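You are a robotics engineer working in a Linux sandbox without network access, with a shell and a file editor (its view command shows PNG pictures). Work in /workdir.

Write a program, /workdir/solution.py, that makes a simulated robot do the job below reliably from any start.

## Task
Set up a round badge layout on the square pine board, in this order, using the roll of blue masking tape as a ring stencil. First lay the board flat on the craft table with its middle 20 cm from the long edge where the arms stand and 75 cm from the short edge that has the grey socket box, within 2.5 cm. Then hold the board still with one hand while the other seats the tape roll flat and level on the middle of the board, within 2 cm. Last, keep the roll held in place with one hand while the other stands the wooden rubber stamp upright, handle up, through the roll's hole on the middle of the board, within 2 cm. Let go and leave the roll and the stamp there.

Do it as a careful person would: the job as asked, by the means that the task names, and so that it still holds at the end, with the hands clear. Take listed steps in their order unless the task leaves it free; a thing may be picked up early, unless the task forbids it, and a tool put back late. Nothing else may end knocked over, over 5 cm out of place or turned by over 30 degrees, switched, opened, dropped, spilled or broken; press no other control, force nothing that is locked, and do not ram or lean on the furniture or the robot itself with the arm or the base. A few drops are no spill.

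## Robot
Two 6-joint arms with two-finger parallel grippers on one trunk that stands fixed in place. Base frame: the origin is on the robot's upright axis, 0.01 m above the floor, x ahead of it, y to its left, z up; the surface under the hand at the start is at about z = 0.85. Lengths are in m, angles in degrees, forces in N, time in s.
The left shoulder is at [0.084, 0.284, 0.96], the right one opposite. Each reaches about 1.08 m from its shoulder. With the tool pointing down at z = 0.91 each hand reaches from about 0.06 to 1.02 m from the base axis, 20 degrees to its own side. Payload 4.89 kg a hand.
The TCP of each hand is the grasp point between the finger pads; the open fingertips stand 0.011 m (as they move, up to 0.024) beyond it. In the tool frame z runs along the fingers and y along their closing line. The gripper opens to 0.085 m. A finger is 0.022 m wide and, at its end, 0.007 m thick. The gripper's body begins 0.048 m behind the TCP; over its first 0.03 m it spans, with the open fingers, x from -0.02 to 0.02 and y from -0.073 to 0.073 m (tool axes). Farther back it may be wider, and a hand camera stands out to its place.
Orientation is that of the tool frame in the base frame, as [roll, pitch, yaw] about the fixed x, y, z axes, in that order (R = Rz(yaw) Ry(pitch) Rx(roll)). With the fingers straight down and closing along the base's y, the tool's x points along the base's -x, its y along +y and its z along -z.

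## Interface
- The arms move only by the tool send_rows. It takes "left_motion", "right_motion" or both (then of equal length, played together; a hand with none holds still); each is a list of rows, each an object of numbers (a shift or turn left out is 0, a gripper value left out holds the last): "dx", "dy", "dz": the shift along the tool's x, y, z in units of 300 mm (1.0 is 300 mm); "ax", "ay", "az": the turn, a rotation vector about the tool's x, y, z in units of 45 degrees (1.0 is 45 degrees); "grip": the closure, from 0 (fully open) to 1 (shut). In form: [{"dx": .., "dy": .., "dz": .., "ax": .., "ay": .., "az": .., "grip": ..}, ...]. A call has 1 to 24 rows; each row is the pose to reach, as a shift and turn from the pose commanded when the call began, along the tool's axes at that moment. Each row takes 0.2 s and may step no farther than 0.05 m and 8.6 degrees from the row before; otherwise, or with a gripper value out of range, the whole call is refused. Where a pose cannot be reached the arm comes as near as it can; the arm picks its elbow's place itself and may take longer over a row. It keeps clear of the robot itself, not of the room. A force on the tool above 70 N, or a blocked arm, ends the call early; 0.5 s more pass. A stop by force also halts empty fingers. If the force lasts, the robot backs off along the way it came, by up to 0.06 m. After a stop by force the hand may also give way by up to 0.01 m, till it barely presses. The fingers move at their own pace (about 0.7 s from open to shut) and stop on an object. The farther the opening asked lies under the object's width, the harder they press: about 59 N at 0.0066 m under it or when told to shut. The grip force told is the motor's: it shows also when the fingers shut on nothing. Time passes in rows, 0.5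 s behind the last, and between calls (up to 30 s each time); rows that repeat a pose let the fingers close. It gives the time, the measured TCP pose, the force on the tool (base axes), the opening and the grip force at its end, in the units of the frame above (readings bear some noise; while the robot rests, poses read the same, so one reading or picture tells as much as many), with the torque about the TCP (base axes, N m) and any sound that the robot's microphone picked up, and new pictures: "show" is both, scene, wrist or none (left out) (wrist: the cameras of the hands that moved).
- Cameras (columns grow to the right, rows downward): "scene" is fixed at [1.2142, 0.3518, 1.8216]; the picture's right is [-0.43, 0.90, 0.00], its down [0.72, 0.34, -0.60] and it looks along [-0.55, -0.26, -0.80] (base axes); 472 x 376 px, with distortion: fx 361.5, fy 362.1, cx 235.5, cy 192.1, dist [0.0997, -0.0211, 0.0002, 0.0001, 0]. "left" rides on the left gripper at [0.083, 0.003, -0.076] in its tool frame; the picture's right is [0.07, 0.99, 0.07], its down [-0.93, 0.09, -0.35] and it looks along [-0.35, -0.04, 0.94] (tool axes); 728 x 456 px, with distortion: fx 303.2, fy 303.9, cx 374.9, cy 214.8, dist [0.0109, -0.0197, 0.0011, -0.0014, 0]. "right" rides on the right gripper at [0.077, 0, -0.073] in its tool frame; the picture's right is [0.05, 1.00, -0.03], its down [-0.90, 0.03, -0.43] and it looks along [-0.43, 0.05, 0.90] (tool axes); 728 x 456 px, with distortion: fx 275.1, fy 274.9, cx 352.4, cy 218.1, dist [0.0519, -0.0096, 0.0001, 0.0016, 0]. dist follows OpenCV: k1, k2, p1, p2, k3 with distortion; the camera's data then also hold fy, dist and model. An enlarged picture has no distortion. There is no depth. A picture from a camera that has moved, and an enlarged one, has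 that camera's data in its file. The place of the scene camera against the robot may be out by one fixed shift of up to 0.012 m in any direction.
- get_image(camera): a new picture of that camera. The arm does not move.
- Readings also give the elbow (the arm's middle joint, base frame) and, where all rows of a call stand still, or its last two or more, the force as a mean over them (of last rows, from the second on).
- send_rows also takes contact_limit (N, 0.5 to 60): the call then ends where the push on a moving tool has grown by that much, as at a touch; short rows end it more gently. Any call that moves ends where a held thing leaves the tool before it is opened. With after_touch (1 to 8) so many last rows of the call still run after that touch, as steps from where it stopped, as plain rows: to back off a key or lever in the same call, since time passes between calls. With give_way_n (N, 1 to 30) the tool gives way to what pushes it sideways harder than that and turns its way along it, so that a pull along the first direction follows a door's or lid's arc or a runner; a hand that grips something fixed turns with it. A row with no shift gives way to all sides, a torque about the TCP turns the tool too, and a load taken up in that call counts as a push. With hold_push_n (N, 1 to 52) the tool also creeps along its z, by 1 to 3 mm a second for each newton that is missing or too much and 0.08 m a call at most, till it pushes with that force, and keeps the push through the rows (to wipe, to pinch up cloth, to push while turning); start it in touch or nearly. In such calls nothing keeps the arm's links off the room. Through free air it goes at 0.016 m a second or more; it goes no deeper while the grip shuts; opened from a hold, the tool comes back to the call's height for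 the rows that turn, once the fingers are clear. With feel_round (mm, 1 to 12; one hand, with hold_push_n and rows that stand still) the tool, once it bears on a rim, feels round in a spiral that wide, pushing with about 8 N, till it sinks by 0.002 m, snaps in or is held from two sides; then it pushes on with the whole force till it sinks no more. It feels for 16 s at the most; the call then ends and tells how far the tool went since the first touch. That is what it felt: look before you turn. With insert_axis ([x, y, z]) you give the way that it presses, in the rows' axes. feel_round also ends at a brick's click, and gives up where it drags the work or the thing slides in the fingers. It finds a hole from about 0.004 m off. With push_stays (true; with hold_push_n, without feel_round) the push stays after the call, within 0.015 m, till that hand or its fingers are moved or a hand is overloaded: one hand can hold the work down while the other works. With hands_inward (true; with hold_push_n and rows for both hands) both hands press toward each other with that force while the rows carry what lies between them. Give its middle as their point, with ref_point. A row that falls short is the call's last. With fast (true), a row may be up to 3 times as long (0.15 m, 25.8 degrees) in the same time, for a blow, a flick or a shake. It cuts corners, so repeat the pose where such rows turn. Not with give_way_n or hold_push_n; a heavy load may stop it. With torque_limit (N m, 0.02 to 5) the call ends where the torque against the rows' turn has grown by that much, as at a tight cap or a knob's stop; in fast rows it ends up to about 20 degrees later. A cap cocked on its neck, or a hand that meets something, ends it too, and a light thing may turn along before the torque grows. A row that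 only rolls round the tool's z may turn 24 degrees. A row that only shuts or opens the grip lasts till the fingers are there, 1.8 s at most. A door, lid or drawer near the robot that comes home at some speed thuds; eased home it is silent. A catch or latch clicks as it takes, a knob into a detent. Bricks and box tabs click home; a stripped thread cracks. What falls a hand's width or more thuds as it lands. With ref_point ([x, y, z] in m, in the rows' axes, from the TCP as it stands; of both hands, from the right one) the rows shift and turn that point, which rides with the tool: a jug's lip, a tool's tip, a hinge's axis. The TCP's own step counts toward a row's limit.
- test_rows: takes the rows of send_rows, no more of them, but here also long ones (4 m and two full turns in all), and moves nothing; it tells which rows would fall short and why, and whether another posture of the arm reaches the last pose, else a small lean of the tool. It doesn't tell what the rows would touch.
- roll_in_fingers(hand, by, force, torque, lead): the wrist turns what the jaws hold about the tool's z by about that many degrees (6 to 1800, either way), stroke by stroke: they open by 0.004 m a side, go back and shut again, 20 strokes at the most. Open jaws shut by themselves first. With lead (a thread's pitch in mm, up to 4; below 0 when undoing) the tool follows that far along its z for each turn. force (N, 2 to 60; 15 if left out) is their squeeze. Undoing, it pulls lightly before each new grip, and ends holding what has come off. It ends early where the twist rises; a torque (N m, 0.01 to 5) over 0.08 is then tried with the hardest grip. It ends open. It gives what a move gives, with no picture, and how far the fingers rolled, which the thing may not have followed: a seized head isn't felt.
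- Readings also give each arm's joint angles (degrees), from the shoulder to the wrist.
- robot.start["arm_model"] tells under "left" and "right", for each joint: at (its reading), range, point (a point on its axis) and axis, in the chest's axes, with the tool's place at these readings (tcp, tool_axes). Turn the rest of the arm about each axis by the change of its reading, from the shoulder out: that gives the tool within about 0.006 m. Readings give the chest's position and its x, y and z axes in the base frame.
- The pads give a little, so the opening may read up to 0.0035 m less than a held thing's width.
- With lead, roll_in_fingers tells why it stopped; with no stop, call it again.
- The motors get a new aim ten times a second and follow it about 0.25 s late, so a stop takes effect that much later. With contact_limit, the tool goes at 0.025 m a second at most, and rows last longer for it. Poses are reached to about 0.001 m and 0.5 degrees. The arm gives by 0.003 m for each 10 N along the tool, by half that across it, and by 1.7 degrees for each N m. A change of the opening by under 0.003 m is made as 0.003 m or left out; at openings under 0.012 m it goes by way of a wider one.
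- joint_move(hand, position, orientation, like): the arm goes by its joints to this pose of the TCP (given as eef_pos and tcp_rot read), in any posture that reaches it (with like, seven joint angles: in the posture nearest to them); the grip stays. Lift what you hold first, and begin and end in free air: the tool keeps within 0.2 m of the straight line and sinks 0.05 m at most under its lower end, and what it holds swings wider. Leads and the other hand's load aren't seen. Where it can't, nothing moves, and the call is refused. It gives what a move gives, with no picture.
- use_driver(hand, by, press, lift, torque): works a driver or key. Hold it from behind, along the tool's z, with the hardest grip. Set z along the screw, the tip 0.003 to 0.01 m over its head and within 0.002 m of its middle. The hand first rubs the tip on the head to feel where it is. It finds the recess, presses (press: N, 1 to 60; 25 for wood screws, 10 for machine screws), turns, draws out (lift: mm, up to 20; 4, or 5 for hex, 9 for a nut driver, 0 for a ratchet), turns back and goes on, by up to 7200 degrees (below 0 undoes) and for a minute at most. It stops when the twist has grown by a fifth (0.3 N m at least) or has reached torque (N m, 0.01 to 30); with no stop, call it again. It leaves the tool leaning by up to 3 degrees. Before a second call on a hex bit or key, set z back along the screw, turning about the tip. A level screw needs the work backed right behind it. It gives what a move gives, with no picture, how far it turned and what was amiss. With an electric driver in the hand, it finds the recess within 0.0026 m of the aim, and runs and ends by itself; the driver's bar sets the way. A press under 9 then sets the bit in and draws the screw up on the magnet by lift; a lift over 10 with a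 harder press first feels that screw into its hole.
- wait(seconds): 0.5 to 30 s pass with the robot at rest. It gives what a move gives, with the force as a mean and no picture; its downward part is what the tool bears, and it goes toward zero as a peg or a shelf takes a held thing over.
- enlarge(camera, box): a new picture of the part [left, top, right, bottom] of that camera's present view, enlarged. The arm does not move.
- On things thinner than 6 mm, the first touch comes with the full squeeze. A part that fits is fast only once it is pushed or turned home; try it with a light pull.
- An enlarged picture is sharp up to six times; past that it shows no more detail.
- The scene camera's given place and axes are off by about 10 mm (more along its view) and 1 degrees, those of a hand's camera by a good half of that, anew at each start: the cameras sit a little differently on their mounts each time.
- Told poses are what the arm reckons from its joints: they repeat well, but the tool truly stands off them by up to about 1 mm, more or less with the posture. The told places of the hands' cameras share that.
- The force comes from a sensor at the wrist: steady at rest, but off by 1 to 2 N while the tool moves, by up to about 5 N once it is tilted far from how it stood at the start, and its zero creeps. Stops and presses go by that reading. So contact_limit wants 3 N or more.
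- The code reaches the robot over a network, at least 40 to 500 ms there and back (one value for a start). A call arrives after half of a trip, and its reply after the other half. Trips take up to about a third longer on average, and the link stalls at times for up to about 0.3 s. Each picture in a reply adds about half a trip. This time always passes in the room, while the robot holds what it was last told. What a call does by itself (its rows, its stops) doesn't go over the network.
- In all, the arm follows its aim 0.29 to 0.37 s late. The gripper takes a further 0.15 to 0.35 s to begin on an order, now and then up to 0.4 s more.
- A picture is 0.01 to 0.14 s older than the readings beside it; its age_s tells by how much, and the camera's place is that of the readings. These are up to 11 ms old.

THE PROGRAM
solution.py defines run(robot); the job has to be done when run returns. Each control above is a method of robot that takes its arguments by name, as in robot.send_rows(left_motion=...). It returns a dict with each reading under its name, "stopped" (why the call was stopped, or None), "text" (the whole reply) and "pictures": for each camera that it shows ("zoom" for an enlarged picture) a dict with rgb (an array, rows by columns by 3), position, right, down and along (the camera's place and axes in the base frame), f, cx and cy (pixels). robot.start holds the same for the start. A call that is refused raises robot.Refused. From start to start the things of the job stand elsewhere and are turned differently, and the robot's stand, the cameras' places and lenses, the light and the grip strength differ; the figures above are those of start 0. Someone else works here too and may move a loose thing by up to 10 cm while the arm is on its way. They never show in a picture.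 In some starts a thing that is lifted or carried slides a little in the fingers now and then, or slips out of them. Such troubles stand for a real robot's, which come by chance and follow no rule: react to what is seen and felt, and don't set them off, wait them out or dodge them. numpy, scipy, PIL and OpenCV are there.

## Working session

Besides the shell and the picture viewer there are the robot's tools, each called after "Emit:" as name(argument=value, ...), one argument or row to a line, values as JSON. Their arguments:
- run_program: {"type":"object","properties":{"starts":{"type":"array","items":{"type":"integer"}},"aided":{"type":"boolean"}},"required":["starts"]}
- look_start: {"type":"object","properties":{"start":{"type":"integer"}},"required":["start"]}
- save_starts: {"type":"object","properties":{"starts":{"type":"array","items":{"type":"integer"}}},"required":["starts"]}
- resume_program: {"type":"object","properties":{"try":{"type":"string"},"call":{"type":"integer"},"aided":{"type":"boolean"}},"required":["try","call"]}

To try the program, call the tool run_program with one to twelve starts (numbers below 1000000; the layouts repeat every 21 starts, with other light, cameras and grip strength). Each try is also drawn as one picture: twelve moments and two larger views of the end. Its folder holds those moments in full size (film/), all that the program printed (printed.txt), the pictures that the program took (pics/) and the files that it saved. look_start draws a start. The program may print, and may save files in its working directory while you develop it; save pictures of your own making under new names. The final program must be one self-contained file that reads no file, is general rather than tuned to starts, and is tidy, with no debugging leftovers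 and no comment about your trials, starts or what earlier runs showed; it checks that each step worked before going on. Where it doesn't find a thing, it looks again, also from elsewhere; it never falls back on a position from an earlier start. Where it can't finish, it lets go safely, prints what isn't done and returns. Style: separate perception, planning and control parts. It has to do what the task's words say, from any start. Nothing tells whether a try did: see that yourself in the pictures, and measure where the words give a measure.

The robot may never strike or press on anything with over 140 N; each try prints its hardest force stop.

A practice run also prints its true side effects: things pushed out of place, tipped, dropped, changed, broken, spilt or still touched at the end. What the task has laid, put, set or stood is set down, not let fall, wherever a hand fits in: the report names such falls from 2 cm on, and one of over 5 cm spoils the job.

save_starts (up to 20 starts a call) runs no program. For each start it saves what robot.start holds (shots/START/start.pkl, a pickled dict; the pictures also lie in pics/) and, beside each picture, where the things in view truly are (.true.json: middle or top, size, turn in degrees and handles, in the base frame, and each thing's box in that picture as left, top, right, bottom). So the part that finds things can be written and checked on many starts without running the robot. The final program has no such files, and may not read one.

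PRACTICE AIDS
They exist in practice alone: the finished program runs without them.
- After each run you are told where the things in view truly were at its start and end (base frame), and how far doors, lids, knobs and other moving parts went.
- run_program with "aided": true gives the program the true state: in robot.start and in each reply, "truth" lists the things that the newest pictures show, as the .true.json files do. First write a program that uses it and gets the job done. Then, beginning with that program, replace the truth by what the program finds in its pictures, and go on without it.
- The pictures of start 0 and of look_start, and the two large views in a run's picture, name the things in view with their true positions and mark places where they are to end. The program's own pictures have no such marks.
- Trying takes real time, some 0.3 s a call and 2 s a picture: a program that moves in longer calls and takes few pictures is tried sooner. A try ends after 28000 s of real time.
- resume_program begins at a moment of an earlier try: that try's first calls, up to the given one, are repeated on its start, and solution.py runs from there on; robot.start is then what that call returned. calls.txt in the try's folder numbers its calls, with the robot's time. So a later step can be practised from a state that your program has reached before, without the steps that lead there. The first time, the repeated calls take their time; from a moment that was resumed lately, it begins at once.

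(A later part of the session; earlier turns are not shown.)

```bash
cd /workdir && cat src/c4_scene.py src/p1_arm.py src/p2_space.py
```

```text
class Scene:
    """What is known of the work place: the table, the job's things and the clutter."""

    def __init__(self, table, things, heights):
        self.table, self.things = table, things
        # A thing that later looks larger than this lies higher than its ground.
        self.most_scales = {kind: thing.scale + kind.scale_error for kind, thing in things.items()}
        self.mark = table.place([FROM_LONG_EDGE, FROM_SHORT_EDGE])
        cells, clutter = plane_grid(*WORKSPACE, MAP_CELL), heights > 0
        for thing in things.values():
            own = thing.distance(at_height(cells, table.z + 0.005)) < 0.012
            clutter &= ~ndimage.binary_fill_holes(own)
        patches, _ = ndimage.label(clutter, np.ones((3, 3)))
        clutter &= (np.bincount(patches.ravel()) >= 10)[patches]
        self.clutter_outlines = cells[clutter & ~ndimage.binary_erosion(clutter)]
        # A tall thing may be a bottle, with a nozzle too thin to show in the silhouettes.
        tops = heights * clutter + 0.035 * ndimage.binary_erosion(heights > 0.145)
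        solid = np.arange(MAP_HEIGHTS[0], 0.42, MAP_LAYER) < tops[..., None]
        self.distances = ndimage.distance_transform_edt(~solid, (MAP_CELL, MAP_CELL, MAP_LAYER))

    def clutter_distance(self, points):
        origin = at_height(WORKSPACE[0], self.table.z + MAP_HEIGHTS[0])
        index = (points - origin) / (MAP_CELL, MAP_CELL, MAP_LAYER)
        return ndimage.map_coordinates(self.distances, np.moveaxis(index, -1, 0), order=1, mode="nearest")

    @property
    def board_middle(self):
        return self.things[Board].world([0, 0, BOARD_HEIGHT])

    def ground(self, xy):
        """The height of the table or the board under these points."""
        on_board = self.things[Board].distance(at_height(xy, self.table.z + 0.005)) < 0
        return np.where(on_board, self.board_middle[2], self.table.z)

    def in_place(self, kind):
        """Whether the thing is where the task wants it, with a margin for errors of sight."""
        thing = self.things[kind]
        if kind is Board:
            return length(thing.xy - self.mark) < 0.7 * BOARD_TOLERANCE
        return thing.tilt < MOST_TILT and length(thing.foot - self.board_middle) < 0.6 * CENTRE_TOLERANCE

    def level_guesses(self, kind, views, region):
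        if kind is Board:
            return likely_places(Board(), views, region, self.table.z)
        return [guess for z in (self.table.z, self.board_middle[2])
                for guess in likely_places(kind(), views, region, z) if self.ground(guess.xy) == z]

    def fallen_guesses(self, kind, views, region):
        """How the thing may have come to rest on the table, on the board, on the roll or in it."""
        roll = self.things[Roll]
        grounds = self.table.z, self.board_middle[2], roll.foot[2] + ROLL_HEIGHT
        guesses = sorted((guess for model, z in product(kind.postures(), grounds)
                          for guess in likely_places(model, views, region, z)),
                         key=lambda guess: -guess.support)[:40]
        if kind is Stamp:
            neck_on_rim = Stamp.tipped([0, 0, 57], over_origin=0)
            guesses += [neck_on_rim.placed(roll.xy, roll.foot[2], yaw) for yaw in range(0, 360, 15)]
        return guesses

    def update(self, kind, views, within):
        """Look for the thing round its last known place; whether it was found."""
        last = self.things[kind]
        region = np.clip(last.xy + np.c_[[-1, 1]] * (within + kind.radius), *WORKSPACE)
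        found = best_guess([*self.level_guesses(kind, views, region), last], views, self.most_scales[kind])
        # A fair fit where the thing was not seen before may be the wood's grain.
        seen_there = found and last.support and length(found.foot - last.foot) < 0.01
        if not (seen_there or found and found.support > SURE_SUPPORT):
            if len(views) == 1:
                return False
            if kind is not Board:
                guesses = [*self.fallen_guesses(kind, views, region), found or last]
                found = best_guess_in_space(guesses, views)
        self.things[kind] = found or last
        return found is not None

    def confirms(self, kind, view):
        """Whether the view shows that the thing is still where it was."""
        thing = self.things[kind]
        return share_in_sight(thing, view) > 0.55 and fit_outline(thing, [view]).support > SURE_SUPPORT

    def contradicts(self, kind, view):
        """Whether the view shows that the thing is no longer where it was."""
        _, _, offsets, steps = measure_edges(self.things[kind], view, 0.007)
        return len(steps) > 12 and ((np.abs(offsets) < 0.006) & (steps > 0.6)).mean() < 0.6


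# ======================================================================================
# Planning
# ======================================================================================

LINK_RADIUS = 0.05


class ArmModel:
    """Reach and shape of one arm, in the elbow-up posture in which it works."""

    def __init__(self, start, hand):
        model = start["arm_model"][hand]
        point, axis = np.array(model["point"]), np.array(model["axis"])
        self.base = point[0] + start["chest position"]
        self.upper = length(np.cross(point[3] - point[1], axis[1]))
        self.fore = length(np.cross(point[4] - point[3], axis[1]))
        self.aside = (point[5] - point[0]) @ axis[1]
        self.wrist = abs((point[6] - point[5]) @ axis[5])
        self.tool = abs((model["tcp"] - point[5]) @ axis[6])

    def _chain(self, poses):
        axes = tool_axes(poses)
        top = poses[:, :3] - self.tool * axes[:, :, 2]
        out = top[:, :2] - self.base[:2]
        swing = bearing(out) - np.degrees(np.arcsin(np.clip(self.aside / length(out), -1, 1)))
        across = at_height(heading(swing + 90), 0)
        link = unit(np.cross(axes[:, :, 2], across))
        wrist = top - self.wrist * link - self.aside * across
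        return axes, top, swing, across, link, wrist

    def unwound(self, poses):
        """The poses with that of their equivalent yaws to which the wrist can turn."""
        swing = self._chain(poses)[2]
        return np.c_[poses[:, :3], swing + wrapped(poses[:, 3] - swing), poses[:, 4:]]

    def slack(self, poses):
        """How far each pose lies inside the arm's reach; 10 degrees at the wrist count as 1 cm."""
        axes, _, swing, across, link, wrist = self._chain(poses)
        sideways = np.degrees(np.arcsin((axes[:, :, 2] * across).sum(1)))
        roll = np.degrees(np.arctan2((link * axes[:, :, 1]).sum(1), -(link * axes[:, :, 0]).sum(1)))
        roll = swing - poses[:, 3] + wrapped(roll - swing + poses[:, 3])
        stretch = length(wrist - self.base)
        return np.minimum.reduce([self.upper + self.fore - 0.006 - stretch, stretch - 0.25,
                                  (170 - np.abs(roll)) / 1000, (56 - np.abs(sideways)) / 1000])

    def links(self, poses):
        """Centres (pose, ball, 3) of balls round the wrist and the forearm."""
        _, top, _, across, link, wrist = self._chain(poses)
        stretch = np.minimum(length(wrist - self.base), self.upper + self.fore)[:, None]
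        outward = unit(wrist - self.base)
        along = (stretch ** 2 + self.upper ** 2 - self.fore ** 2) / (2 * stretch)
        rise = np.sqrt(np.maximum(self.upper ** 2 - along ** 2, 0))
        elbow = self.base + along * outward + rise * np.cross(outward, across)
        centres = [top - part * self.wrist * link for part in (0.4, 0.8, 1.2)]
        centres += [wrist + part * self.aside * across for part in (0.7, 0.4, 0.1, -0.15)]
        centres += [wrist + part * (elbow - wrist) for part in (0.12, 0.24, 0.36, 0.5)]
        return np.stack(centres, 1)


NO_LOAD = np.zeros((0, 4))
PARKED = {"left": make_pose((0.52, 0.44), 1.19), "right": make_pose((0.52, -0.44), 1.19)}

# Costs: one is what an extra push is worth, TOUCH_COST what a touch by mistake is.
TOUCH_COST, MOST_COST = 10.0, 30.0


@dataclass
class Hand:
    """One hand as it is, or as it would be: its pose, its opening and balls round its load."""
    name: str
    arm: ArmModel
    pose: np.ndarray
    opening: float
    load: np.ndarray
    out_of_reach: list = field(default_factory=list)

    def balls(self, poses):
        poses = np.atleast_2d(poses)
        own = np.vstack([finger_balls(self.opening), BARREL_BALLS, self.load])
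        centres = poses[:, None, :3] + own[:, :3] @ tool_axes(poses).transpose(0, 2, 1)
        links = self.arm.links(poses)
        return np.hstack([centres, links]), np.r_[own[:, 3], np.full(links.shape[1], LINK_RADIUS)]

    def parked(self):
        return replace(self, pose=PARKED[self.name], load=NO_LOAD)


def nearer_hand(hands, points):
    return min(hands.values(), key=lambda hand: np.max(length(points - hand.arm.base[:2])))


def crowding(gaps, wanted):
    """Zero where all gaps are as wide as wanted, one at a touch and more for an overlap."""
    return np.maximum(1 - (gaps / wanted).min(-1), 0) ** 2


def pose_cost(scene, hand, other, poses, handled=()):
    """The cost of each pose for coming near things, the other hand or the end of the reach."""
    poses = np.atleast_2d(poses)
    centres, radii = hand.balls(poses)
    wanted = 0.014 + 0.45 * radii
    cost = crowding(scene.clutter_distance(centres) - radii, wanted)
    for kind in {Roll, Stamp} - set(handled):
        cost += crowding(scene.things[kind].distance(centres) - radii, wanted)
    bulky = radii > (0.019 if Table in handled else 0)
    above = centres[..., 2] - scene.ground(centres[..., :2]) - radii
    cost += crowding(above[:, bulky], wanted[bulky])
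    (other_centres,), other_radii = other.balls(other.pose)
    near = (length(centres[:, ::4, None] - other_centres[::4]) < 0.3).any((1, 2))
    apart = (cdist(centres[near].reshape(-1, 3), other_centres) - 1.2 * other_radii).min(1)
    cost[near] += crowding(apart.reshape(-1, len(radii)) - radii, wanted)
    cost += 2 * crowding(hand.arm.slack(poses)[:, None], 0.012)
    for pose in hand.out_of_reach:
        cost += 0.4 * np.exp(-(effort(pose, poses) / 0.04) ** 2)
    return TOUCH_COST * cost


def effort(start, poses):
    """The way from one pose to others; 360 degrees count as 0.5 m."""
    return length((poses - start)[..., :3]) + length((poses - start)[..., 3:]) / 720


def plan_route(scene, hand, other, goal, handled=()):
    """Poses between which straight moves take the hand to the goal, clear of everything."""
    random, parts = np.random.default_rng(0), np.linspace(0, 1, 13)[1:, None]
    straight = np.array([hand.pose, hand.pose, (hand.pose + goal) / 2, goal, goal])
    top = straight[:, 2].max()

    def risk(poses):
        """A load may fall, so it stays low and well over the table."""
        inside_edge = scene.table.local(poses[..., :2])
        return 25 * np.maximum(poses[..., 2] - top, 0) + TOUCH_COST * crowding(inside_edge, 0.1)

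    def cheapest(routes):
        legs = routes[:, :-1, None] + parts * np.diff(routes, axis=1)[:, :, None]
        touches = pose_cost(scene, hand, other, legs.reshape(-1, 6), handled).reshape(legs.shape[:3])
        costs = touches + risk(legs) if len(hand.load) else touches
        ways = effort(routes[:, :-1], routes[:, 1:])
        best = (costs.max((1, 2)) + (ways * (1 + 10 * costs.mean(2))).sum(1)).argmin()
        return routes[best], costs[best].max(), touches[best].max()

    routes = [straight]
    for rise, back in product(np.arange(0, 0.3, 0.04), (-0.07, 0, 0.07, 0.15, 0.25)):
        routes.append(straight.copy())
        routes[-1][1:4, 2] = top + rise
        routes[-1][2, 0] -= back
    route, worst, touch = cheapest(np.array(routes))
    for spread in np.geomspace(1.5, 0.1, 30):
        if worst < 0.2:
            break
        routes = np.repeat([route], 30, 0)
        routes[1:, 1:4] += (spread * random.normal(size=(29, 3, 6)) * [0.07, 0.07, 0.05, 25, 8, 0]
                            * (random.random((29, 3, 1)) < 0.6))
        route, worst, touch = cheapest(routes)
    at_start, at_goal = pose_cost(scene, hand, other, straight[[0, -1]], handled)
    if touch > max(TOUCH_COST, 1.3 * at_start, 1.3 * min(at_goal, MOST_COST)):
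        raise Trouble(f"the {hand.name} hand has no free way")
    return route


def plan_look(scene, hand, other, camera, point, least_distance, tried):
    """A pose for a free view down on the point, at an angle to those already tried."""
    angles = np.array(list(product(range(-180, 181, 15), range(-10, 41, 10), (-20, -10, 0, 10, 20))))
    axes = tool_axes(np.c_[np.zeros(angles.shape), angles])
    sights = axes @ camera.sight
    sight_cost = 6 * length(sights[:, :2]) ** 2
    for eye in tried:
        sight_cost += 5 * np.exp(-(length(sights - unit(point - eye)) / 0.45) ** 2)
    for distance in np.arange(least_distance, 0.56, 0.06):
        poses = np.c_[point - distance * sights - axes @ camera.eye, angles]
        along = np.linspace(0.03, distance - 0.09, 6)[:, None]
        beam = np.c_[camera.eye + along * camera.sight, 0.2 * along]
        touch = pose_cost(scene, hand, other, poses)
        blocked = pose_cost(scene, replace(hand, load=beam), other, poses, (Roll, Stamp))
        best = (touch + sight_cost + 0.1 * blocked + effort(hand.pose, poses)).argmin()
        if touch[best] < TOUCH_COST / 3:
            return poses[best]
    raise Trouble(f"the {hand.name} hand has no room to look")
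```

```bash
cd /workdir && cat src/p3_push.py src/p4_grip.py
```

```text
# The board is pushed by its edge with both open fingers, along arcs on which it cannot
# slide off them: the way may bend so much a metre and slant so much from square to the edge.
MOST_BEND, MOST_SLANT = 150, 11
PUSH_RUN_UP, PUSH_HOVER, PUSH_GAP = 0.014, 0.05, 0.003


@dataclass
class Pushes:
    """Arcs between board poses: where each begins, the way it pushes, its slant, turn and length."""
    start: np.ndarray
    direction: np.ndarray
    slant: np.ndarray
    turn: np.ndarray
    way: np.ndarray

    @classmethod
    def joining(cls, starts, ends):
        chord, turn = ends[:, :2] - starts[:, :2], wrapped(ends[:, 2] - starts[:, 2], 90)
        slant = wrapped(bearing(chord) - turn / 2 - starts[:, 2], 90)
        return cls(starts[:, :2], bearing(chord) - turn / 2 - slant, slant, turn,
                   length(chord) / np.sinc(turn / 360))

    def along(self, count):
        """The board's middle and the pushing direction at so many points of each arc."""
        parts = np.linspace(0, 1, count)
        turn = self.turn[:, None] * parts
        chord = self.way[:, None] * parts * np.sinc(turn / 360)
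        course = heading((self.direction + self.slant)[:, None] + turn / 2)
        return self.start[:, None] + chord[..., None] * course, self.direction[:, None] + turn


def board_cost_map(scene, low, high, cell=0.004, step=3):
    """A function that tells what board poses cost for nearing things or the table's edge."""
    points = [scene.clutter_outlines]
    for kind in (Roll, Stamp):
        if scene.ground(scene.things[kind].xy) == scene.table.z:
            points.append(scene.things[kind].xy + circle(kind.radius, 0)[0][:, :2])
    points, grid = np.vstack(points), plane_grid(low, high, cell)
    gaps = np.array([cKDTree(turned(points, -yaw)).query(turned(grid, -yaw), p=np.inf)[0]
                     for yaw in range(0, 91, step)]) - BOARD_HALF * scene.things[Board].scale
    costs = (1.2 * crowding(gaps[..., None], 0.015)
             + 3 * crowding(scene.table.local(grid)[..., :1] - 0.05, 0.05))

    def cost(middles, yaws):
        index = [yaws % 90 / step, *np.moveaxis((middles - low) / cell, -1, 0)]
        return ndimage.map_coordinates(costs, index, order=1, mode="nearest")
    return cost


def best_stroke(scene, hands, start, end):
    """The cost, the hand and its poses, fingertips on the table, for one push."""
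    push = Pushes.joining(start[None], end[None])
    (middles,), (directions,) = push.along(3 + int(push.way[0] / 0.025))
    behind = BOARD_HALF * scene.things[Board].scale + FINGER_HALF_WIDTH
    # Set the fingers to either side of the line along which the force has to act.
    aside = -np.radians(BOARD_HALF * push.slant[0] + 0.007 * push.turn[0] / push.way[0])
    track = middles + turned([-behind, np.clip(aside, -0.028, 0.028)], directions)
    track = np.vstack([track[0] - PUSH_RUN_UP * heading(directions[0]), track])
    directions = np.r_[directions[0], directions]
    hand = replace(nearer_hand(hands, track), opening=FULL_OPENING)
    strokes = []
    for half_turns, lean in product(range(-3, 4), (0, 12, 24, -12)):
        yaws = directions + 180 * half_turns
        if np.abs(yaws).max() < 200:
            angles = np.c_[yaws, np.tile([lean * (-1) ** half_turns, 0], (len(yaws), 1))]
            stroke = fingertips_at(at_height(track, scene.table.z), angles, FULL_OPENING)
            strokes.append(np.vstack([stroke, raised(stroke[[0, -1]], PUSH_HOVER)]))
    strokes = np.array(strokes)
    costs = pose_cost(scene, hand, hands[OTHER[hand.name]].parked(), strokes.reshape(-1, 6), (Table,))
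    costs = (costs.reshape(strokes.shape[:2]).max(1) + (strokes[:, 0, 4] / 40) ** 2
             + np.abs(strokes[:, 0, 3]) / 2000)
    return costs.min(), hand.name, strokes[costs.argmin(), :-2]


def plan_push(scene, hands):
    """The first of the pushes that best bring the board to its mark: hand, poses and outcome."""
    board, random = scene.things[Board], np.random.default_rng(0)
    low, high = np.minimum(board.xy, scene.mark) - 0.11, np.maximum(board.xy, scene.mark) + 0.11
    board_cost = board_cost_map(scene, low - 0.04, high + 0.04)
    misses = np.vstack([[0, 0], 0.004 * heading(np.arange(30, 360, 90)),
                        0.008 * heading(np.arange(0, 360, 45))])
    goals = np.array([[*(scene.mark + miss), yaw] for miss in misses
                      for yaw in board.yaw + np.arange(0, 90, 4.5)])
    stops = np.c_[random.uniform(low, high, (900, 2)), random.uniform(0, 90, 900)]
    stops[:150, 2] = board.yaw
    nodes = np.vstack([[*board.xy, board.yaw], goals, stops[board_cost(stops[:, :2], stops[:, 2]) < 3]])
    last = np.arange(1, len(goals) + 1)
    source, target = np.nonzero(~np.eye(len(nodes), dtype=bool))
    pushes = Pushes.joining(nodes[source], nodes[target])
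    steady = ((np.abs(pushes.slant) < MOST_SLANT) & (np.abs(pushes.turn) < MOST_BEND * pushes.way)
              & (pushes.way > 0.006) & ~np.isin(source, last))
    source, target = source[steady], target[steady]
    pushes = Pushes.joining(nodes[source], nodes[target])
    swept = board_cost(*pushes.along(16))
    costs = (1 + pushes.way + 0.3 * (pushes.slant / MOST_SLANT) ** 2 + swept.max(1) + swept.mean(1)
             + 0.3 * (pushes.turn / pushes.way / MOST_BEND) ** 2)
    graph = csr_matrix((costs, (source, target)), (len(nodes),) * 2)
    # The hand's cost is only worked out for the pushes of a chain that looks best so far.
    strokes, best, least = {}, None, np.inf
    for _ in range(400):
        totals, before = dijkstra(graph, indices=0, return_predecessors=True)
        totals = totals[last] + 80 * length(goals[:, :2] - scene.mark)
        total, node = totals.min(), last[totals.argmin()]
        if total >= least - 0.15:
            break
        while node != 0:
            link = before[node], node
            if link not in strokes:
                strokes[link] = best_stroke(scene, hands, *nodes[list(link)])
                graph[link] += strokes[link][0]
                total += strokes[link][0]
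            node = before[node]
        if total < least:
            best, least = link, total
    if best is None or strokes[best][0] > 2 * TOUCH_COST:
        raise Trouble("there is no free way to push the board")
    end = nodes[best[1]]
    return *strokes[best][1:], Board(scale=board.scale).placed(end[:2], scene.table.z, end[2])


@dataclass
class Handling:
    """How a thing is taken: the opening before, its width in the grip, the heights to come from."""
    opening: float
    width: float
    empty_hover: float
    loaded_hover: float


HANDLING = {Roll: Handling(0.046, ROLL_OUTER - ROLL_HOLE, 0.075, 0.03),
            Stamp: Handling(0.058, 2 * KNOB_RADIUS, 0.065, ROLL_HEIGHT + 0.018)}
GRIP_YAWS = np.arange(0, 360, 10)
TURN_COST, REGRIP_COST = 1 / 300, 7
HOLD_HOVER = 0.045


@dataclass
class Grasp:
    """A thing in a hand: how it stood when the hand had this pose."""
    thing: Thing
    pose: np.ndarray

    def thing_at(self, pose):
        turn = tool_axes(pose) @ tool_axes(self.pose).T
        foot = pose[:3] + turn @ (self.thing.foot - self.pose[:3])
        return replace(self.thing, foot=foot, axes=turn @ self.thing.axes)

    def pose_for(self, goal):
        turn = goal.axes @ self.thing.axes.T
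        return np.r_[goal.foot + turn @ (self.pose[:3] - self.thing.foot),
                     tool_angles(turn @ tool_axes(self.pose))]

    def load(self):
        """Balls round the thing, in the tool frame."""
        centres = self.thing.world(self.thing.balls[:, :3])
        return np.c_[(centres - self.pose[:3]) @ tool_axes(self.pose), self.thing.balls[:, 3]]


def grip_poses(hand, thing, pitch):
    """Poses, pitched so much against the thing, that hold the stamp's knob or the roll's wall."""
    angles = np.array([[yaw, pitch, 0] for yaw in GRIP_YAWS], float)
    along = tool_axes(np.c_[angles, angles])[:, :, 2]
    if isinstance(thing, Stamp):
        own = np.c_[Stamp.knob - 0.006 * along, angles]
    else:
        to_wall = (ROLL_OUTER + ROLL_HOLE) / 2 * heading(angles[:, 0] + 90)
        tips = [at_height(side * to_wall + 0.01 * along[:, :2], 0.003) for side in (1, -1)]
        own = np.vstack([fingertips_at(points, angles, HANDLING[Roll].width) for points in tips])
    return hand.arm.unwound(np.c_[thing.world(own[:, :3]), tool_angles(thing.axes @ tool_axes(own))])


def grip_pitches(thing):
    """The pitches against the thing with which a hand comes from above."""
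    lean = 45 if thing.tilt < 45 else 60
    return [pitch for pitch in range(-140, 141, 10) if abs(abs(pitch) - thing.tilt) < lean]


def grip_cost(scene, hand, other, kind, poses):
    """The cost of coming down to each pose, or leaving it, with the fingers open."""
    handling = HANDLING[kind]
    both = np.vstack([poses, raised(poses, handling.empty_hover)])
    costs = pose_cost(scene, replace(hand, opening=handling.opening, load=NO_LOAD), other, both,
                      (Table, kind))
    return costs.reshape(2, -1).max(0) + (length(poses[:, 4:]) / 60) ** 2


def pick_options(scene, hand, other, thing, pitch):
    """Poses in which to take the thing, raised till the fingers clear the ground, and their costs."""
    picks = grip_poses(hand, thing, pitch)
    just_clear = at_height(picks[:, :2], scene.ground(picks[:, :2]) + 0.002)
    lowest = fingertips_at(just_clear, picks[:, 3:], HANDLING[type(thing)].width)[:, 2]
    too_low = np.maximum(lowest - picks[:, 2], 0)
    picks[:, 2] += too_low
    costs = (grip_cost(scene, hand, other, type(thing), picks) + 0.3 * effort(hand.pose, picks)
             + (too_low / 0.01) ** 4)
    if isinstance(thing, Stamp):
        # The fingers centre the block along their closing line; its length needs that most.
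        costs += (tool_axes(picks)[:, :, 1] @ thing.axes[:, 1]) ** 2
    return picks, costs


def place_cost(scene, hand, other, kind, poses):
    return grip_cost(scene, hand, other, kind, poses) + 5 * length(poses[:, :3] - hand.arm.base)


def plan_transfers(scene, hand, other, goal):
    """Ways to bring a thing to its goal, best first: cost, pick and place.

    A level goal may be reached with any yaw.
    """
    thing, ways = scene.things[type(goal)], []
    for pitch in grip_pitches(thing):
        if goal.level and abs(pitch) > 80:
            continue
        picks, taking = pick_options(scene, hand, other, thing, pitch)
        places = grip_poses(hand, goal, pitch)
        total = (taking[:, None] + place_cost(scene, hand, other, type(goal), places)
                 + TURN_COST * np.abs(picks[:, None, 3] - places[:, 3]))
        grip = np.arange(len(picks)) // (len(GRIP_YAWS) if goal.level else 1)
        total[grip[:, None] != grip] = np.inf
        ways += zip(total.min(0), picks[total.argmin(0)], places)
    return sorted((way for way in ways if way[0] < MOST_COST), key=lambda way: way[0])


def plan_pick(scene, hand, other, goal):
    ways = plan_transfers(scene, hand, other, goal)
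    if not ways:
        raise Trouble(f"there is no room to grip the {goal.name}")
    return ways[0][1]


def plan_place(scene, hand, other, grasp, goal):
    """The pose in which to set down the thing that the hand holds."""
    turns = GRIP_YAWS if goal.level else (-10, 0, 10)
    poses = hand.arm.unwound(np.array([grasp.pose_for(goal.spun(turn)) for turn in turns]))
    costs = (place_cost(scene, hand, other, type(goal), poses)
             + TURN_COST * np.abs(poses[:, 3] - hand.pose[3]))
    if costs.min() > MOST_COST:
        raise Trouble(f"there is no room to set the {goal.name} down")
    return poses[costs.argmin()]


def hold_poses(thing):
    """Poses in which the shut fingertips bear on the thing's rim and lean away from its middle."""
    poses = []
    for yaw, lean, side in product(range(-195, 196, 15), (12, 22, 32, 42), (1, -1)):
        outward = heading(yaw - 90 * side - thing.yaw)
        if isinstance(thing, Board):
            to_rim = min((BOARD_HALF - 0.018) / np.abs(outward).max(), 0.1)
            point = at_height(to_rim * outward, BOARD_HEIGHT)
        else:
            point = at_height((ROLL_OUTER - 0.011) * outward, ROLL_HEIGHT)
        poses.append([*thing.world(point), yaw, 0, side * lean])
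    return fingertips_at(*np.hsplit(np.array(poses), 2), 0)


def plan_teamwork(scene, hands, goal, held):
    """The hand that brings a thing to its goal, the hand that holds the one there, and its pose."""
    poses, best, least = hold_poses(scene.things[held]), None, 4 * TOUCH_COST
    both = np.vstack([poses, raised(poses, HOLD_HOVER)])
    nearer, handling = nearer_hand(hands, scene.things[type(goal)].xy), HANDLING[type(goal)]
    for worker, crossing in ((nearer, 0), (hands[OTHER[nearer.name]], TOUCH_COST / 2)):
        holder = hands[OTHER[worker.name]]
        for cost, pick, place in plan_transfers(scene, worker, holder.parked(), goal)[:40]:
            if crossing + cost >= least:
                break
            at_work = [replace(worker, pose=pose, opening=handling.opening) for pose in (pick, place)]
            at_work.append(replace(worker, pose=raised(place, handling.loaded_hover),
                                   opening=handling.width, load=Grasp(goal, place).load()))
            holding = [pose_cost(scene, replace(holder, opening=0), other, both, (Table, held))
                       for other in at_work]
            totals = (crossing + cost + np.reshape(holding, (-1, len(poses))).max(0)
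                      + (poses[:, 5] / 60) ** 2 + 0.5 * effort(holder.pose, poses))
            if totals.min() < least:
                best, least = (worker, holder, poses[totals.argmin()]), totals.min()
    if best is None:
        raise Trouble(f"there is no room for the hands at the {goal.name} and the {held.name}")
    return best


def free_spot(scene, near):
    """A place on the table with room round it."""
    spots = plane_grid((0.08, 0.1), (0.25, 1.4), 0.02).reshape(-1, 2)
    points = at_height(scene.table.place(spots), scene.table.z + MAP_HEIGHTS[0])
    gaps = np.c_[scene.clutter_distance(points), scene.things[Board].distance(points), spots[:, 0]]
    return points[(3 * crowding(gaps, 0.14) + length(points[:, :2] - near)).argmin(), :2]


def plan_setting_aside(scene, hands, regrip_cost):
    """A hand and a goal for the stamp: standing on a free spot, or else lying ready to hand there."""
    stamp, ways = scene.things[Stamp], []
    spot = free_spot(scene, stamp.xy)
    lying = max((Stamp.tipped(angles, over_origin=0) for angles in Stamp.lying_angles),
                key=lambda posture: posture.axes[2] @ stamp.axes[2])
    for hand, (posture, extra) in product(hands.values(), ((Stamp(), 0), (lying, regrip_cost))):
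        handle_to_arm = bearing(hand.arm.base[:2] - spot) - bearing(lying.axes[:2, 2])
        goal = posture.placed(spot, scene.table.z, handle_to_arm)
        ways += [(cost + extra, hand, goal)
                 for cost, _, _ in plan_transfers(scene, hand, hands[OTHER[hand.name]].parked(), goal)]
    if not ways:
        raise Trouble("there is no room to grip the stamp")
    return min(ways, key=lambda way: way[0])[1:]
```

```bash
cd /workdir && cat src/*.py | cmp - solution.py && echo "final build in place" && md5sum solution.py && rm -rf dev/src_v4 && cp -r src dev/src_v4
```

```text
final build in place
55b979e1f77131806cd884381d1fe919  solution.py
```

Emit:
run_program(
  starts=[169,170,171,172,173,174,175,176,177,178],
  aided=false,
)

```text
start 169: the program ran to its end; ended at 397 s after 144 calls; force stops 0; side effects: none; picture: runs/029_start169/film.png
truly, at the start (base frame, m): square pine plaque middle [0.738, 0.362, 0.858], turned 164.0 degrees; table front strip top [0.747, 0.007, 0.852], turned -92.0 degrees; masking tape middle [0.751, -0.222, 0.865], turned 112.0 degrees; rubber stamp middle [0.755, -0.399, 0.891], turned -93.0 degrees
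truly, at the end (base frame, m): square pine plaque middle [0.824, 0.017, 0.858], turned 161.0 degrees; table front strip top [0.747, 0.007, 0.852], turned -92.0 degrees; masking tape middle [0.825, 0.018, 0.877], turned 112.0 degrees; rubber stamp middle [0.823, 0.016, 0.903], turned -41.0 degrees
truly, parts that move: heat tool switch slides from 0 (shut) to 9 (open) mm: 0 at the start, 0 to 0 on the way, 0 at the end
Done: the board is on its mark, with the tape roll and the stamp on its middle.

start 170: the program ran to its end; ended at 378 s after 147 calls; force stops 0; side effects: none; picture: runs/029_start170/film.png
truly, at the start (base frame, m): square pine plaque middle [0.726, 0.272, 0.873], turned 102.0 degrees; table front strip top [0.731, 0.052, 0.867], turned -89.0 degrees; masking tape middle [0.71, -0.248, 0.88], turned -101.0 degrees; rubber stamp middle [0.754, -0.443, 0.906], turned -70.0 degrees; dark blue felt squeegee middle [0.944, -0.215, 0.87], turned -126.0 degrees
truly, at the end (base frame, m): square pine plaque middle [0.807, 0.071, 0.873], turned 93.0 degrees; table front strip top [0.731, 0.052, 0.867], turned -89.0 degrees; masking tape middle [0.806, 0.071, 0.892], turned -89.0 degrees; rubber stamp middle [0.806, 0.071, 0.918], turned -40.0 degrees; glue bottle nozzle cap middle [0.914, 0.461, 1.07], turned -49.0 degrees
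truly, parts that move: heat tool switch slides from 0 (shut) to 9 (open) mm: 0 at the start, 0 to 0 on the way, 0 at the end
Setback: stopped in row 24 (right hand): the held thing left the tool; the commanded pose is now the measured one.
Done: the board is on its mark, with the tape roll and the stamp on its middle.

start 171: the program ran to its end; ended at 305 s after 128 calls; force stops 0; side effects: none; picture: runs/029_start171/film.png
truly, at the start (base frame, m): square pine plaque middle [0.667, 0.289, 0.871], turned 7.0 degrees; table front strip top [0.675, 0.055, 0.865], turned -92.0 degrees; masking tape middle [0.75, -0.138, 0.877], turned 19.0 degrees; rubber stamp middle [0.735, -0.31, 0.904], turned -75.0 degrees; stain bottle nozzle cap middle [0.609, -0.43, 1.041], turned 68.0 degrees; brown stain squeeze bottle middle [0.612, -0.432, 0.945], turned 68.0 degrees
truly, at the end (base frame, m): square pine plaque middle [0.749, 0.063, 0.871], turned -6.0 degrees; table front strip top [0.675, 0.055, 0.865], turned -92.0 degrees; masking tape middle [0.75, 0.062, 0.889], turned 20.0 degrees; rubber stamp middle [0.75, 0.061, 0.916], turned 120.0 degrees; stain bottle nozzle cap middle [0.609, -0.43, 1.041], turned 68.0 degrees; brown stain squeeze bottle middle [0.612, -0.432, 0.945], turned 68.0 degrees; lid middle [0.72, 0.585, 0.978], turned 123.0 degrees; tea tin middle [0.72, 0.585, 0.925], turned 123.0 degrees
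truly, parts that move: heat tool switch slides from 0 (shut) to 9 (open) mm: 0 at the start, 0 to 0 on the way, 0 at the end
Done: the board is on its mark, with the tape roll and the stamp on its middle.

start 172: the program ran to its end; ended at 593 s after 196 calls; force stops 0; side effects: none; picture: runs/029_start172/film.png
truly, at the start (base frame, m): square pine plaque middle [0.805, 0.446, 0.861], turned 71.0 degrees; table front strip top [0.705, 0.103, 0.855], turned -85.0 degrees; masking tape middle [0.785, -0.261, 0.867], turned -98.0 degrees; rubber stamp middle [0.676, -0.414, 0.894], turned -97.0 degrees; mug middle [0.678, -0.092, 0.906], turned -137.0 degrees; lid middle [0.613, 0.59, 0.958], turned -130.0 degrees; tea tin middle [0.613, 0.59, 0.909], turned -130.0 degrees; wide flat glue brush middle [0.947, 0.175, 0.861], turned 88.0 degrees
truly, at the end (base frame, m): square pine plaque middle [0.78, 0.126, 0.861], turned 94.0 degrees; table front strip top [0.705, 0.103, 0.855], turned -85.0 degrees; masking tape middle [0.78, 0.127, 0.879], turned -93.0 degrees; rubber stamp middle [0.78, 0.127, 0.906], turned -40.0 degrees; lid middle [0.613, 0.59, 0.958], turned -130.0 degrees; tea tin middle [0.613, 0.59, 0.909], turned -130.0 degrees; wood stain tin middle [0.668, 0.756, 0.914], turned -45.0 degrees
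Setback: stopped in row 6 (right hand): the held thing left the tool; the commanded pose is now the measured one.
Setback: stopped in row 7 (right hand): the held thing left the tool; the commanded pose is now the measured one.
Setback: stopped in row 22 (right hand): the held thing left the tool; the commanded pose is now the measured one.
Done: the board is on its mark, with the tape roll and the stamp on its middle.

start 173: the program ran to its end; ended at 785 s after 280 calls; force stops 0; side effects: none; picture: runs/029_start173/film.png
truly, at the start (base frame, m): square pine plaque middle [0.716, 0.112, 0.875], turned -118.0 degrees; table front strip top [0.745, 0.017, 0.869], turned -95.0 degrees; masking tape middle [0.71, -0.224, 0.881], turned -121.0 degrees; rubber stamp middle [0.802, -0.544, 0.908], turned -78.0 degrees
truly, at the end (base frame, m): square pine plaque middle [0.822, 0.031, 0.875], turned -131.0 degrees; table front strip top [0.745, 0.017, 0.869], turned -95.0 degrees; masking tape middle [0.823, 0.03, 0.893], turned -125.0 degrees; rubber stamp middle [0.82, 0.029, 0.92], turned 145.0 degrees
truly, parts that move: heat tool switch slides from 0 (shut) to 9 (open) mm: 0 at the start, 0 to 0 on the way, 0 at the end
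Setback: stopped in row 21 (right hand): the held thing left the tool; the commanded pose is now the measured one.
Setback: the tape roll slipped out of the fingers.
Setback: stopped in row 24 (right hand): the held thing left the tool; the commanded pose is now the measured one.
Setback: the stamp does not come down in its place.
Setback: stopped in row 12 (right hand): the held thing left the tool; the commanded pose is now the measured one.
Done: the board is on its mark, with the tape roll and the stamp on its middle.

start 174: the program ran to its end; ended at 457 s after 177 calls; force stops 0; side effects: none; picture: runs/029_start174/film.png
truly, at the start (base frame, m): square pine plaque middle [0.727, 0.267, 0.861], turned -86.0 degrees; table front strip top [0.736, 0.07, 0.855], turned -85.0 degrees; masking tape middle [0.842, -0.15, 0.867], turned -1.0 degrees; rubber stamp middle [0.775, -0.375, 0.894], turned -86.0 degrees; lid middle [0.859, 0.526, 0.962], turned 110.0 degrees; wide flat glue brush middle [0.915, 0.166, 0.861], turned 87.0 degrees; tea tin middle [0.859, 0.526, 0.911], turned 110.0 degrees
truly, at the end (base frame, m): square pine plaque middle [0.8, 0.094, 0.861], turned -82.0 degrees; table front strip top [0.736, 0.07, 0.855], turned -85.0 degrees; masking tape middle [0.8, 0.095, 0.879], turned 4.0 degrees; rubber stamp middle [0.803, 0.092, 0.906], turned -45.0 degrees; lid middle [0.859, 0.526, 0.962], turned 110.0 degrees; glue bottle nozzle cap middle [0.918, -0.502, 1.057], turned 95.0 degrees
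truly, parts that move: heat tool switch slides from 0 (shut) to 9 (open) mm: 0 at the start, 0 to 0 on the way, 0 at the end
Setback: stopped in row 6 (right hand): the held thing left the tool; the commanded pose is now the measured one.
Setback: the stamp slipped out of the fingers.
Done: the board is on its mark, with the tape roll and the stamp on its middle.

start 175: the program ran to its end; ended at 350 s after 120 calls; force stops 0; side effects: none; picture: runs/029_start175/film.png
truly, at the start (base frame, m): square pine plaque middle [0.733, 0.268, 0.874], turned 89.0 degrees; table front strip top [0.725, -0.044, 0.868], turned -93.0 degrees; masking tape middle [0.802, -0.504, 0.881], turned -94.0 degrees; rubber stamp middle [0.711, -0.543, 0.907], turned -97.0 degrees; mug middle [0.677, -0.282, 0.919], turned -113.0 degrees; wide flat glue brush middle [0.907, 0.043, 0.874], turned 79.0 degrees
truly, at the end (base frame, m): square pine plaque middle [0.793, -0.029, 0.874], turned 93.0 degrees; table front strip top [0.725, -0.044, 0.868], turned -93.0 degrees; masking tape middle [0.793, -0.029, 0.893], turned -94.0 degrees; rubber stamp middle [0.793, -0.029, 0.919], turned -40.0 degrees; mug middle [0.677, -0.282, 0.919], turned -113.0 degrees
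truly, parts that move: heat tool switch slides from 0 (shut) to 9 (open) mm: 0 at the start, 0 to 0 on the way, 0 at the end
Done: the board is on its mark, with the tape roll and the stamp on its middle.

start 176: the program ran to its end; ended at 317 s after 126 calls; force stops 0; side effects: none; picture: runs/029_start176/film.png
truly, at the start (base frame, m): 
truly, at the end (base frame, m): square pine plaque middle [0.775, -0.029, 0.858], turned 108.0 degrees; table front strip top [0.697, -0.042, 0.852], turned -94.0 degrees; masking tape middle [0.775, -0.03, 0.877], turned -119.0 degrees; rubber stamp middle [0.774, -0.029, 0.903], turned -40.0 degrees; glue bottle nozzle cap middle [0.688, -0.382, 1.055], turned -16.0 degrees; big white glue bottle middle [0.688, -0.382, 0.946], turned -16.0 degrees; mug middle [0.795, 0.524, 0.901], turned -8.0 degrees
truly, parts that move: heat tool switch slides from 0 (shut) to 9 (open) mm: 0 at the start, 0 to 0 on the way, 0 at the end
Done: the board is on its mark, with the tape roll and the stamp on its middle.

start 177: the program ran to its end; ended at 359 s after 126 calls; force stops 0; side effects: none; picture: runs/029_start177/film.png
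truly, at the start (base frame, m): square pine plaque middle [0.796, 0.382, 0.87], turned -179.0 degrees; table front strip top [0.744, 0.008, 0.864], turned -88.0 degrees; masking tape middle [0.723, -0.326, 0.876], turned -35.0 degrees; rubber stamp middle [0.775, -0.45, 0.903], turned -74.0 degrees; stain bottle nozzle cap middle [0.787, -0.166, 1.04], turned 133.0 degrees; brown stain squeeze bottle middle [0.789, -0.164, 0.944], turned 133.0 degrees
truly, at the end (base frame, m): square pine plaque middle [0.811, 0.029, 0.87], turned -161.0 degrees; table front strip top [0.744, 0.008, 0.864], turned -88.0 degrees; masking tape middle [0.81, 0.03, 0.888], turned -35.0 degrees; rubber stamp middle [0.811, 0.031, 0.915], turned -40.0 degrees; lid middle [0.669, 0.649, 0.972], turned 139.0 degrees; tea tin middle [0.669, 0.649, 0.921], turned 139.0 degrees; stain bottle nozzle cap middle [0.787, -0.166, 1.04], turned 133.0 degrees
truly, parts that move: heat tool switch slides from 0 (shut) to 9 (open) mm: 0 at the start, 0 to 0 on the way, 0 at the end
Done: the board is on its mark, with the tape roll and the stamp on its middle.

start 178: the program ran to its end; ended at 280 s after 114 calls; force stops 0; side effects: none; picture: runs/029_start178/film.png
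truly, at the start (base frame, m): square pine plaque middle [0.771, 0.35, 0.859], turned 88.0 degrees; table front strip top [0.682, 0.01, 0.853], turned -94.0 degrees; masking tape middle [0.637, -0.156, 0.865], turned -127.0 degrees; rubber stamp middle [0.723, -0.578, 0.892], turned -113.0 degrees; dark blue felt squeegee middle [0.872, -0.281, 0.855], turned -82.0 degrees; wide flat glue brush middle [0.922, 0.082, 0.859], turned 32.0 degrees
truly, at the end (base frame, m): square pine plaque middle [0.745, 0.025, 0.859], turned 84.0 degrees; table front strip top [0.682, 0.01, 0.853], turned -94.0 degrees; masking tape middle [0.744, 0.023, 0.877], turned -127.0 degrees; rubber stamp middle [0.743, 0.025, 0.904], turned -73.0 degrees
truly, parts that move: heat tool switch slides from 0 (shut) to 9 (open) mm: 0 at the start, 0 to 0 on the way, 0 at the end
Done: the board is on its mark, with the tape roll and the stamp on its middle.
```

```bash
cd /workdir && cat > dev/measure.py <<'E'
import numpy as np, sys
def show(rows):
    for s,b,t,yaw,r,st in rows:
        b,t,r,st=map(np.array,(b,t,r,st))
        a=np.radians(yaw+90);u=np.array([np.cos(a),np.sin(a)]);v=np.array([-u[1],u[0]])
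        g=t[:2]+.075*u+.02*v
        print(s,'board off %.1f mm'%(1e3*np.linalg.norm(b[:2]-g)),'above table %.0f'%(1e3*(b[2]-t[2])),
              '| roll off %.1f dz %.0f'%(1e3*np.linalg.norm((r-b)[:2]),1e3*(r-b)[2]),
              '| stamp off %.1f dz %.0f'%(1e3*np.linalg.norm((st-b)[:2]),1e3*(st-b)[2]))
E
python3 - <<'E'
import sys; sys.path.insert(0,'/workdir/dev')
from measure import show
show([
(169,[0.824,0.017,0.858],[0.747,0.007,0.852],-92,[0.825,0.018,0.877],[0.823,0.016,0.903]),
(170,[0.807,0.071,0.873],[0.731,0.052,0.867],-89,[0.806,0.071,0.892],[0.806,0.071,0.918]),
(171,[0.749,0.063,0.871],[0.675,0.055,0.865],-92,[0.75,0.062,0.889],[0.75,0.061,0.916]),
(172,[0.78,0.126,0.861],[0.705,0.103,0.855],-85,[0.78,0.127,0.879],[0.78,0.127,0.906]),
(173,[0.822,0.031,0.875],[0.745,0.017,0.869],-95,[0.823,0.03,0.893],[0.82,0.029,0.92]),
(174,[0.8,0.094,0.861],[0.736,0.07,0.855],-85,[0.8,0.095,0.879],[0.803,0.092,0.906]),
(175,[0.793,-0.029,0.874],[0.725,-0.044,0.868],-93,[0.793,-0.029,0.893],[0.793,-0.029,0.919]),
(176,[0.775,-0.029,0.858],[0.697,-0.042,0.852],-94,[0.775,-0.03,0.877],[0.774,-0.029,0.903]),
(177,[0.811,0.029,0.87],[0.744,0.008,0.864],-88,[0.81,0.03,0.888],[0.811,0.031,0.915]),
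(178,[0.745,0.025,0.859],[0.682,0.01,0.853],-94,[0.744,0.023,0.877],[0.743,0.025,0.904]),
])
E
ls runs/029_start173 runs/029_start173/film; grep -n -i -E "left the tool|thud|sound" runs/029_start17[0234]/calls.txt | cut -c1-220 | head -30; head -5 runs/029_start173/calls.txt | cut -c1-200
```

```text
169 board off 7.5 mm above table 6 | roll off 1.4 dz 19 | stamp off 1.4 dz 45
170 board off 2.7 mm above table 6 | roll off 1.0 dz 19 | stamp off 1.0 dz 45
171 board off 9.5 mm above table 6 | roll off 1.4 dz 18 | stamp off 2.2 dz 45
172 board off 4.0 mm above table 6 | roll off 1.0 dz 18 | stamp off 1.0 dz 45
173 board off 0.8 mm above table 6 | roll off 1.4 dz 18 | stamp off 2.8 dz 45
174 board off 9.3 mm above table 6 | roll off 1.0 dz 18 | stamp off 3.6 dz 45
175 board off 8.0 mm above table 6 | roll off 0.0 dz 19 | stamp off 0.0 dz 45
176 board off 2.5 mm above table 6 | roll off 1.0 dz 19 | stamp off 1.0 dz 45
177 board off 7.4 mm above table 6 | roll off 1.4 dz 18 | stamp off 2.0 dz 45
178 board off 13.2 mm above table 6 | roll off 2.2 dz 18 | stamp off 2.0 dz 45
runs/029_start173:
calls.txt
film
film.png
pics
printed.txt
solution.py

runs/029_start173/film:
00_0s.png
01_30s.png
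02_79s.png
03_110s.png
04_140s.png
05_188s.png
06_254s.png
07_322s.png
08_402s.png
09_509s.png
10_668s.png
11_785s.png
1 1.6 s send_rows
2 7.1 s send_rows
3 7.3 s get_image
4 7.6 s get_image
5 11.0 s send_rows
```

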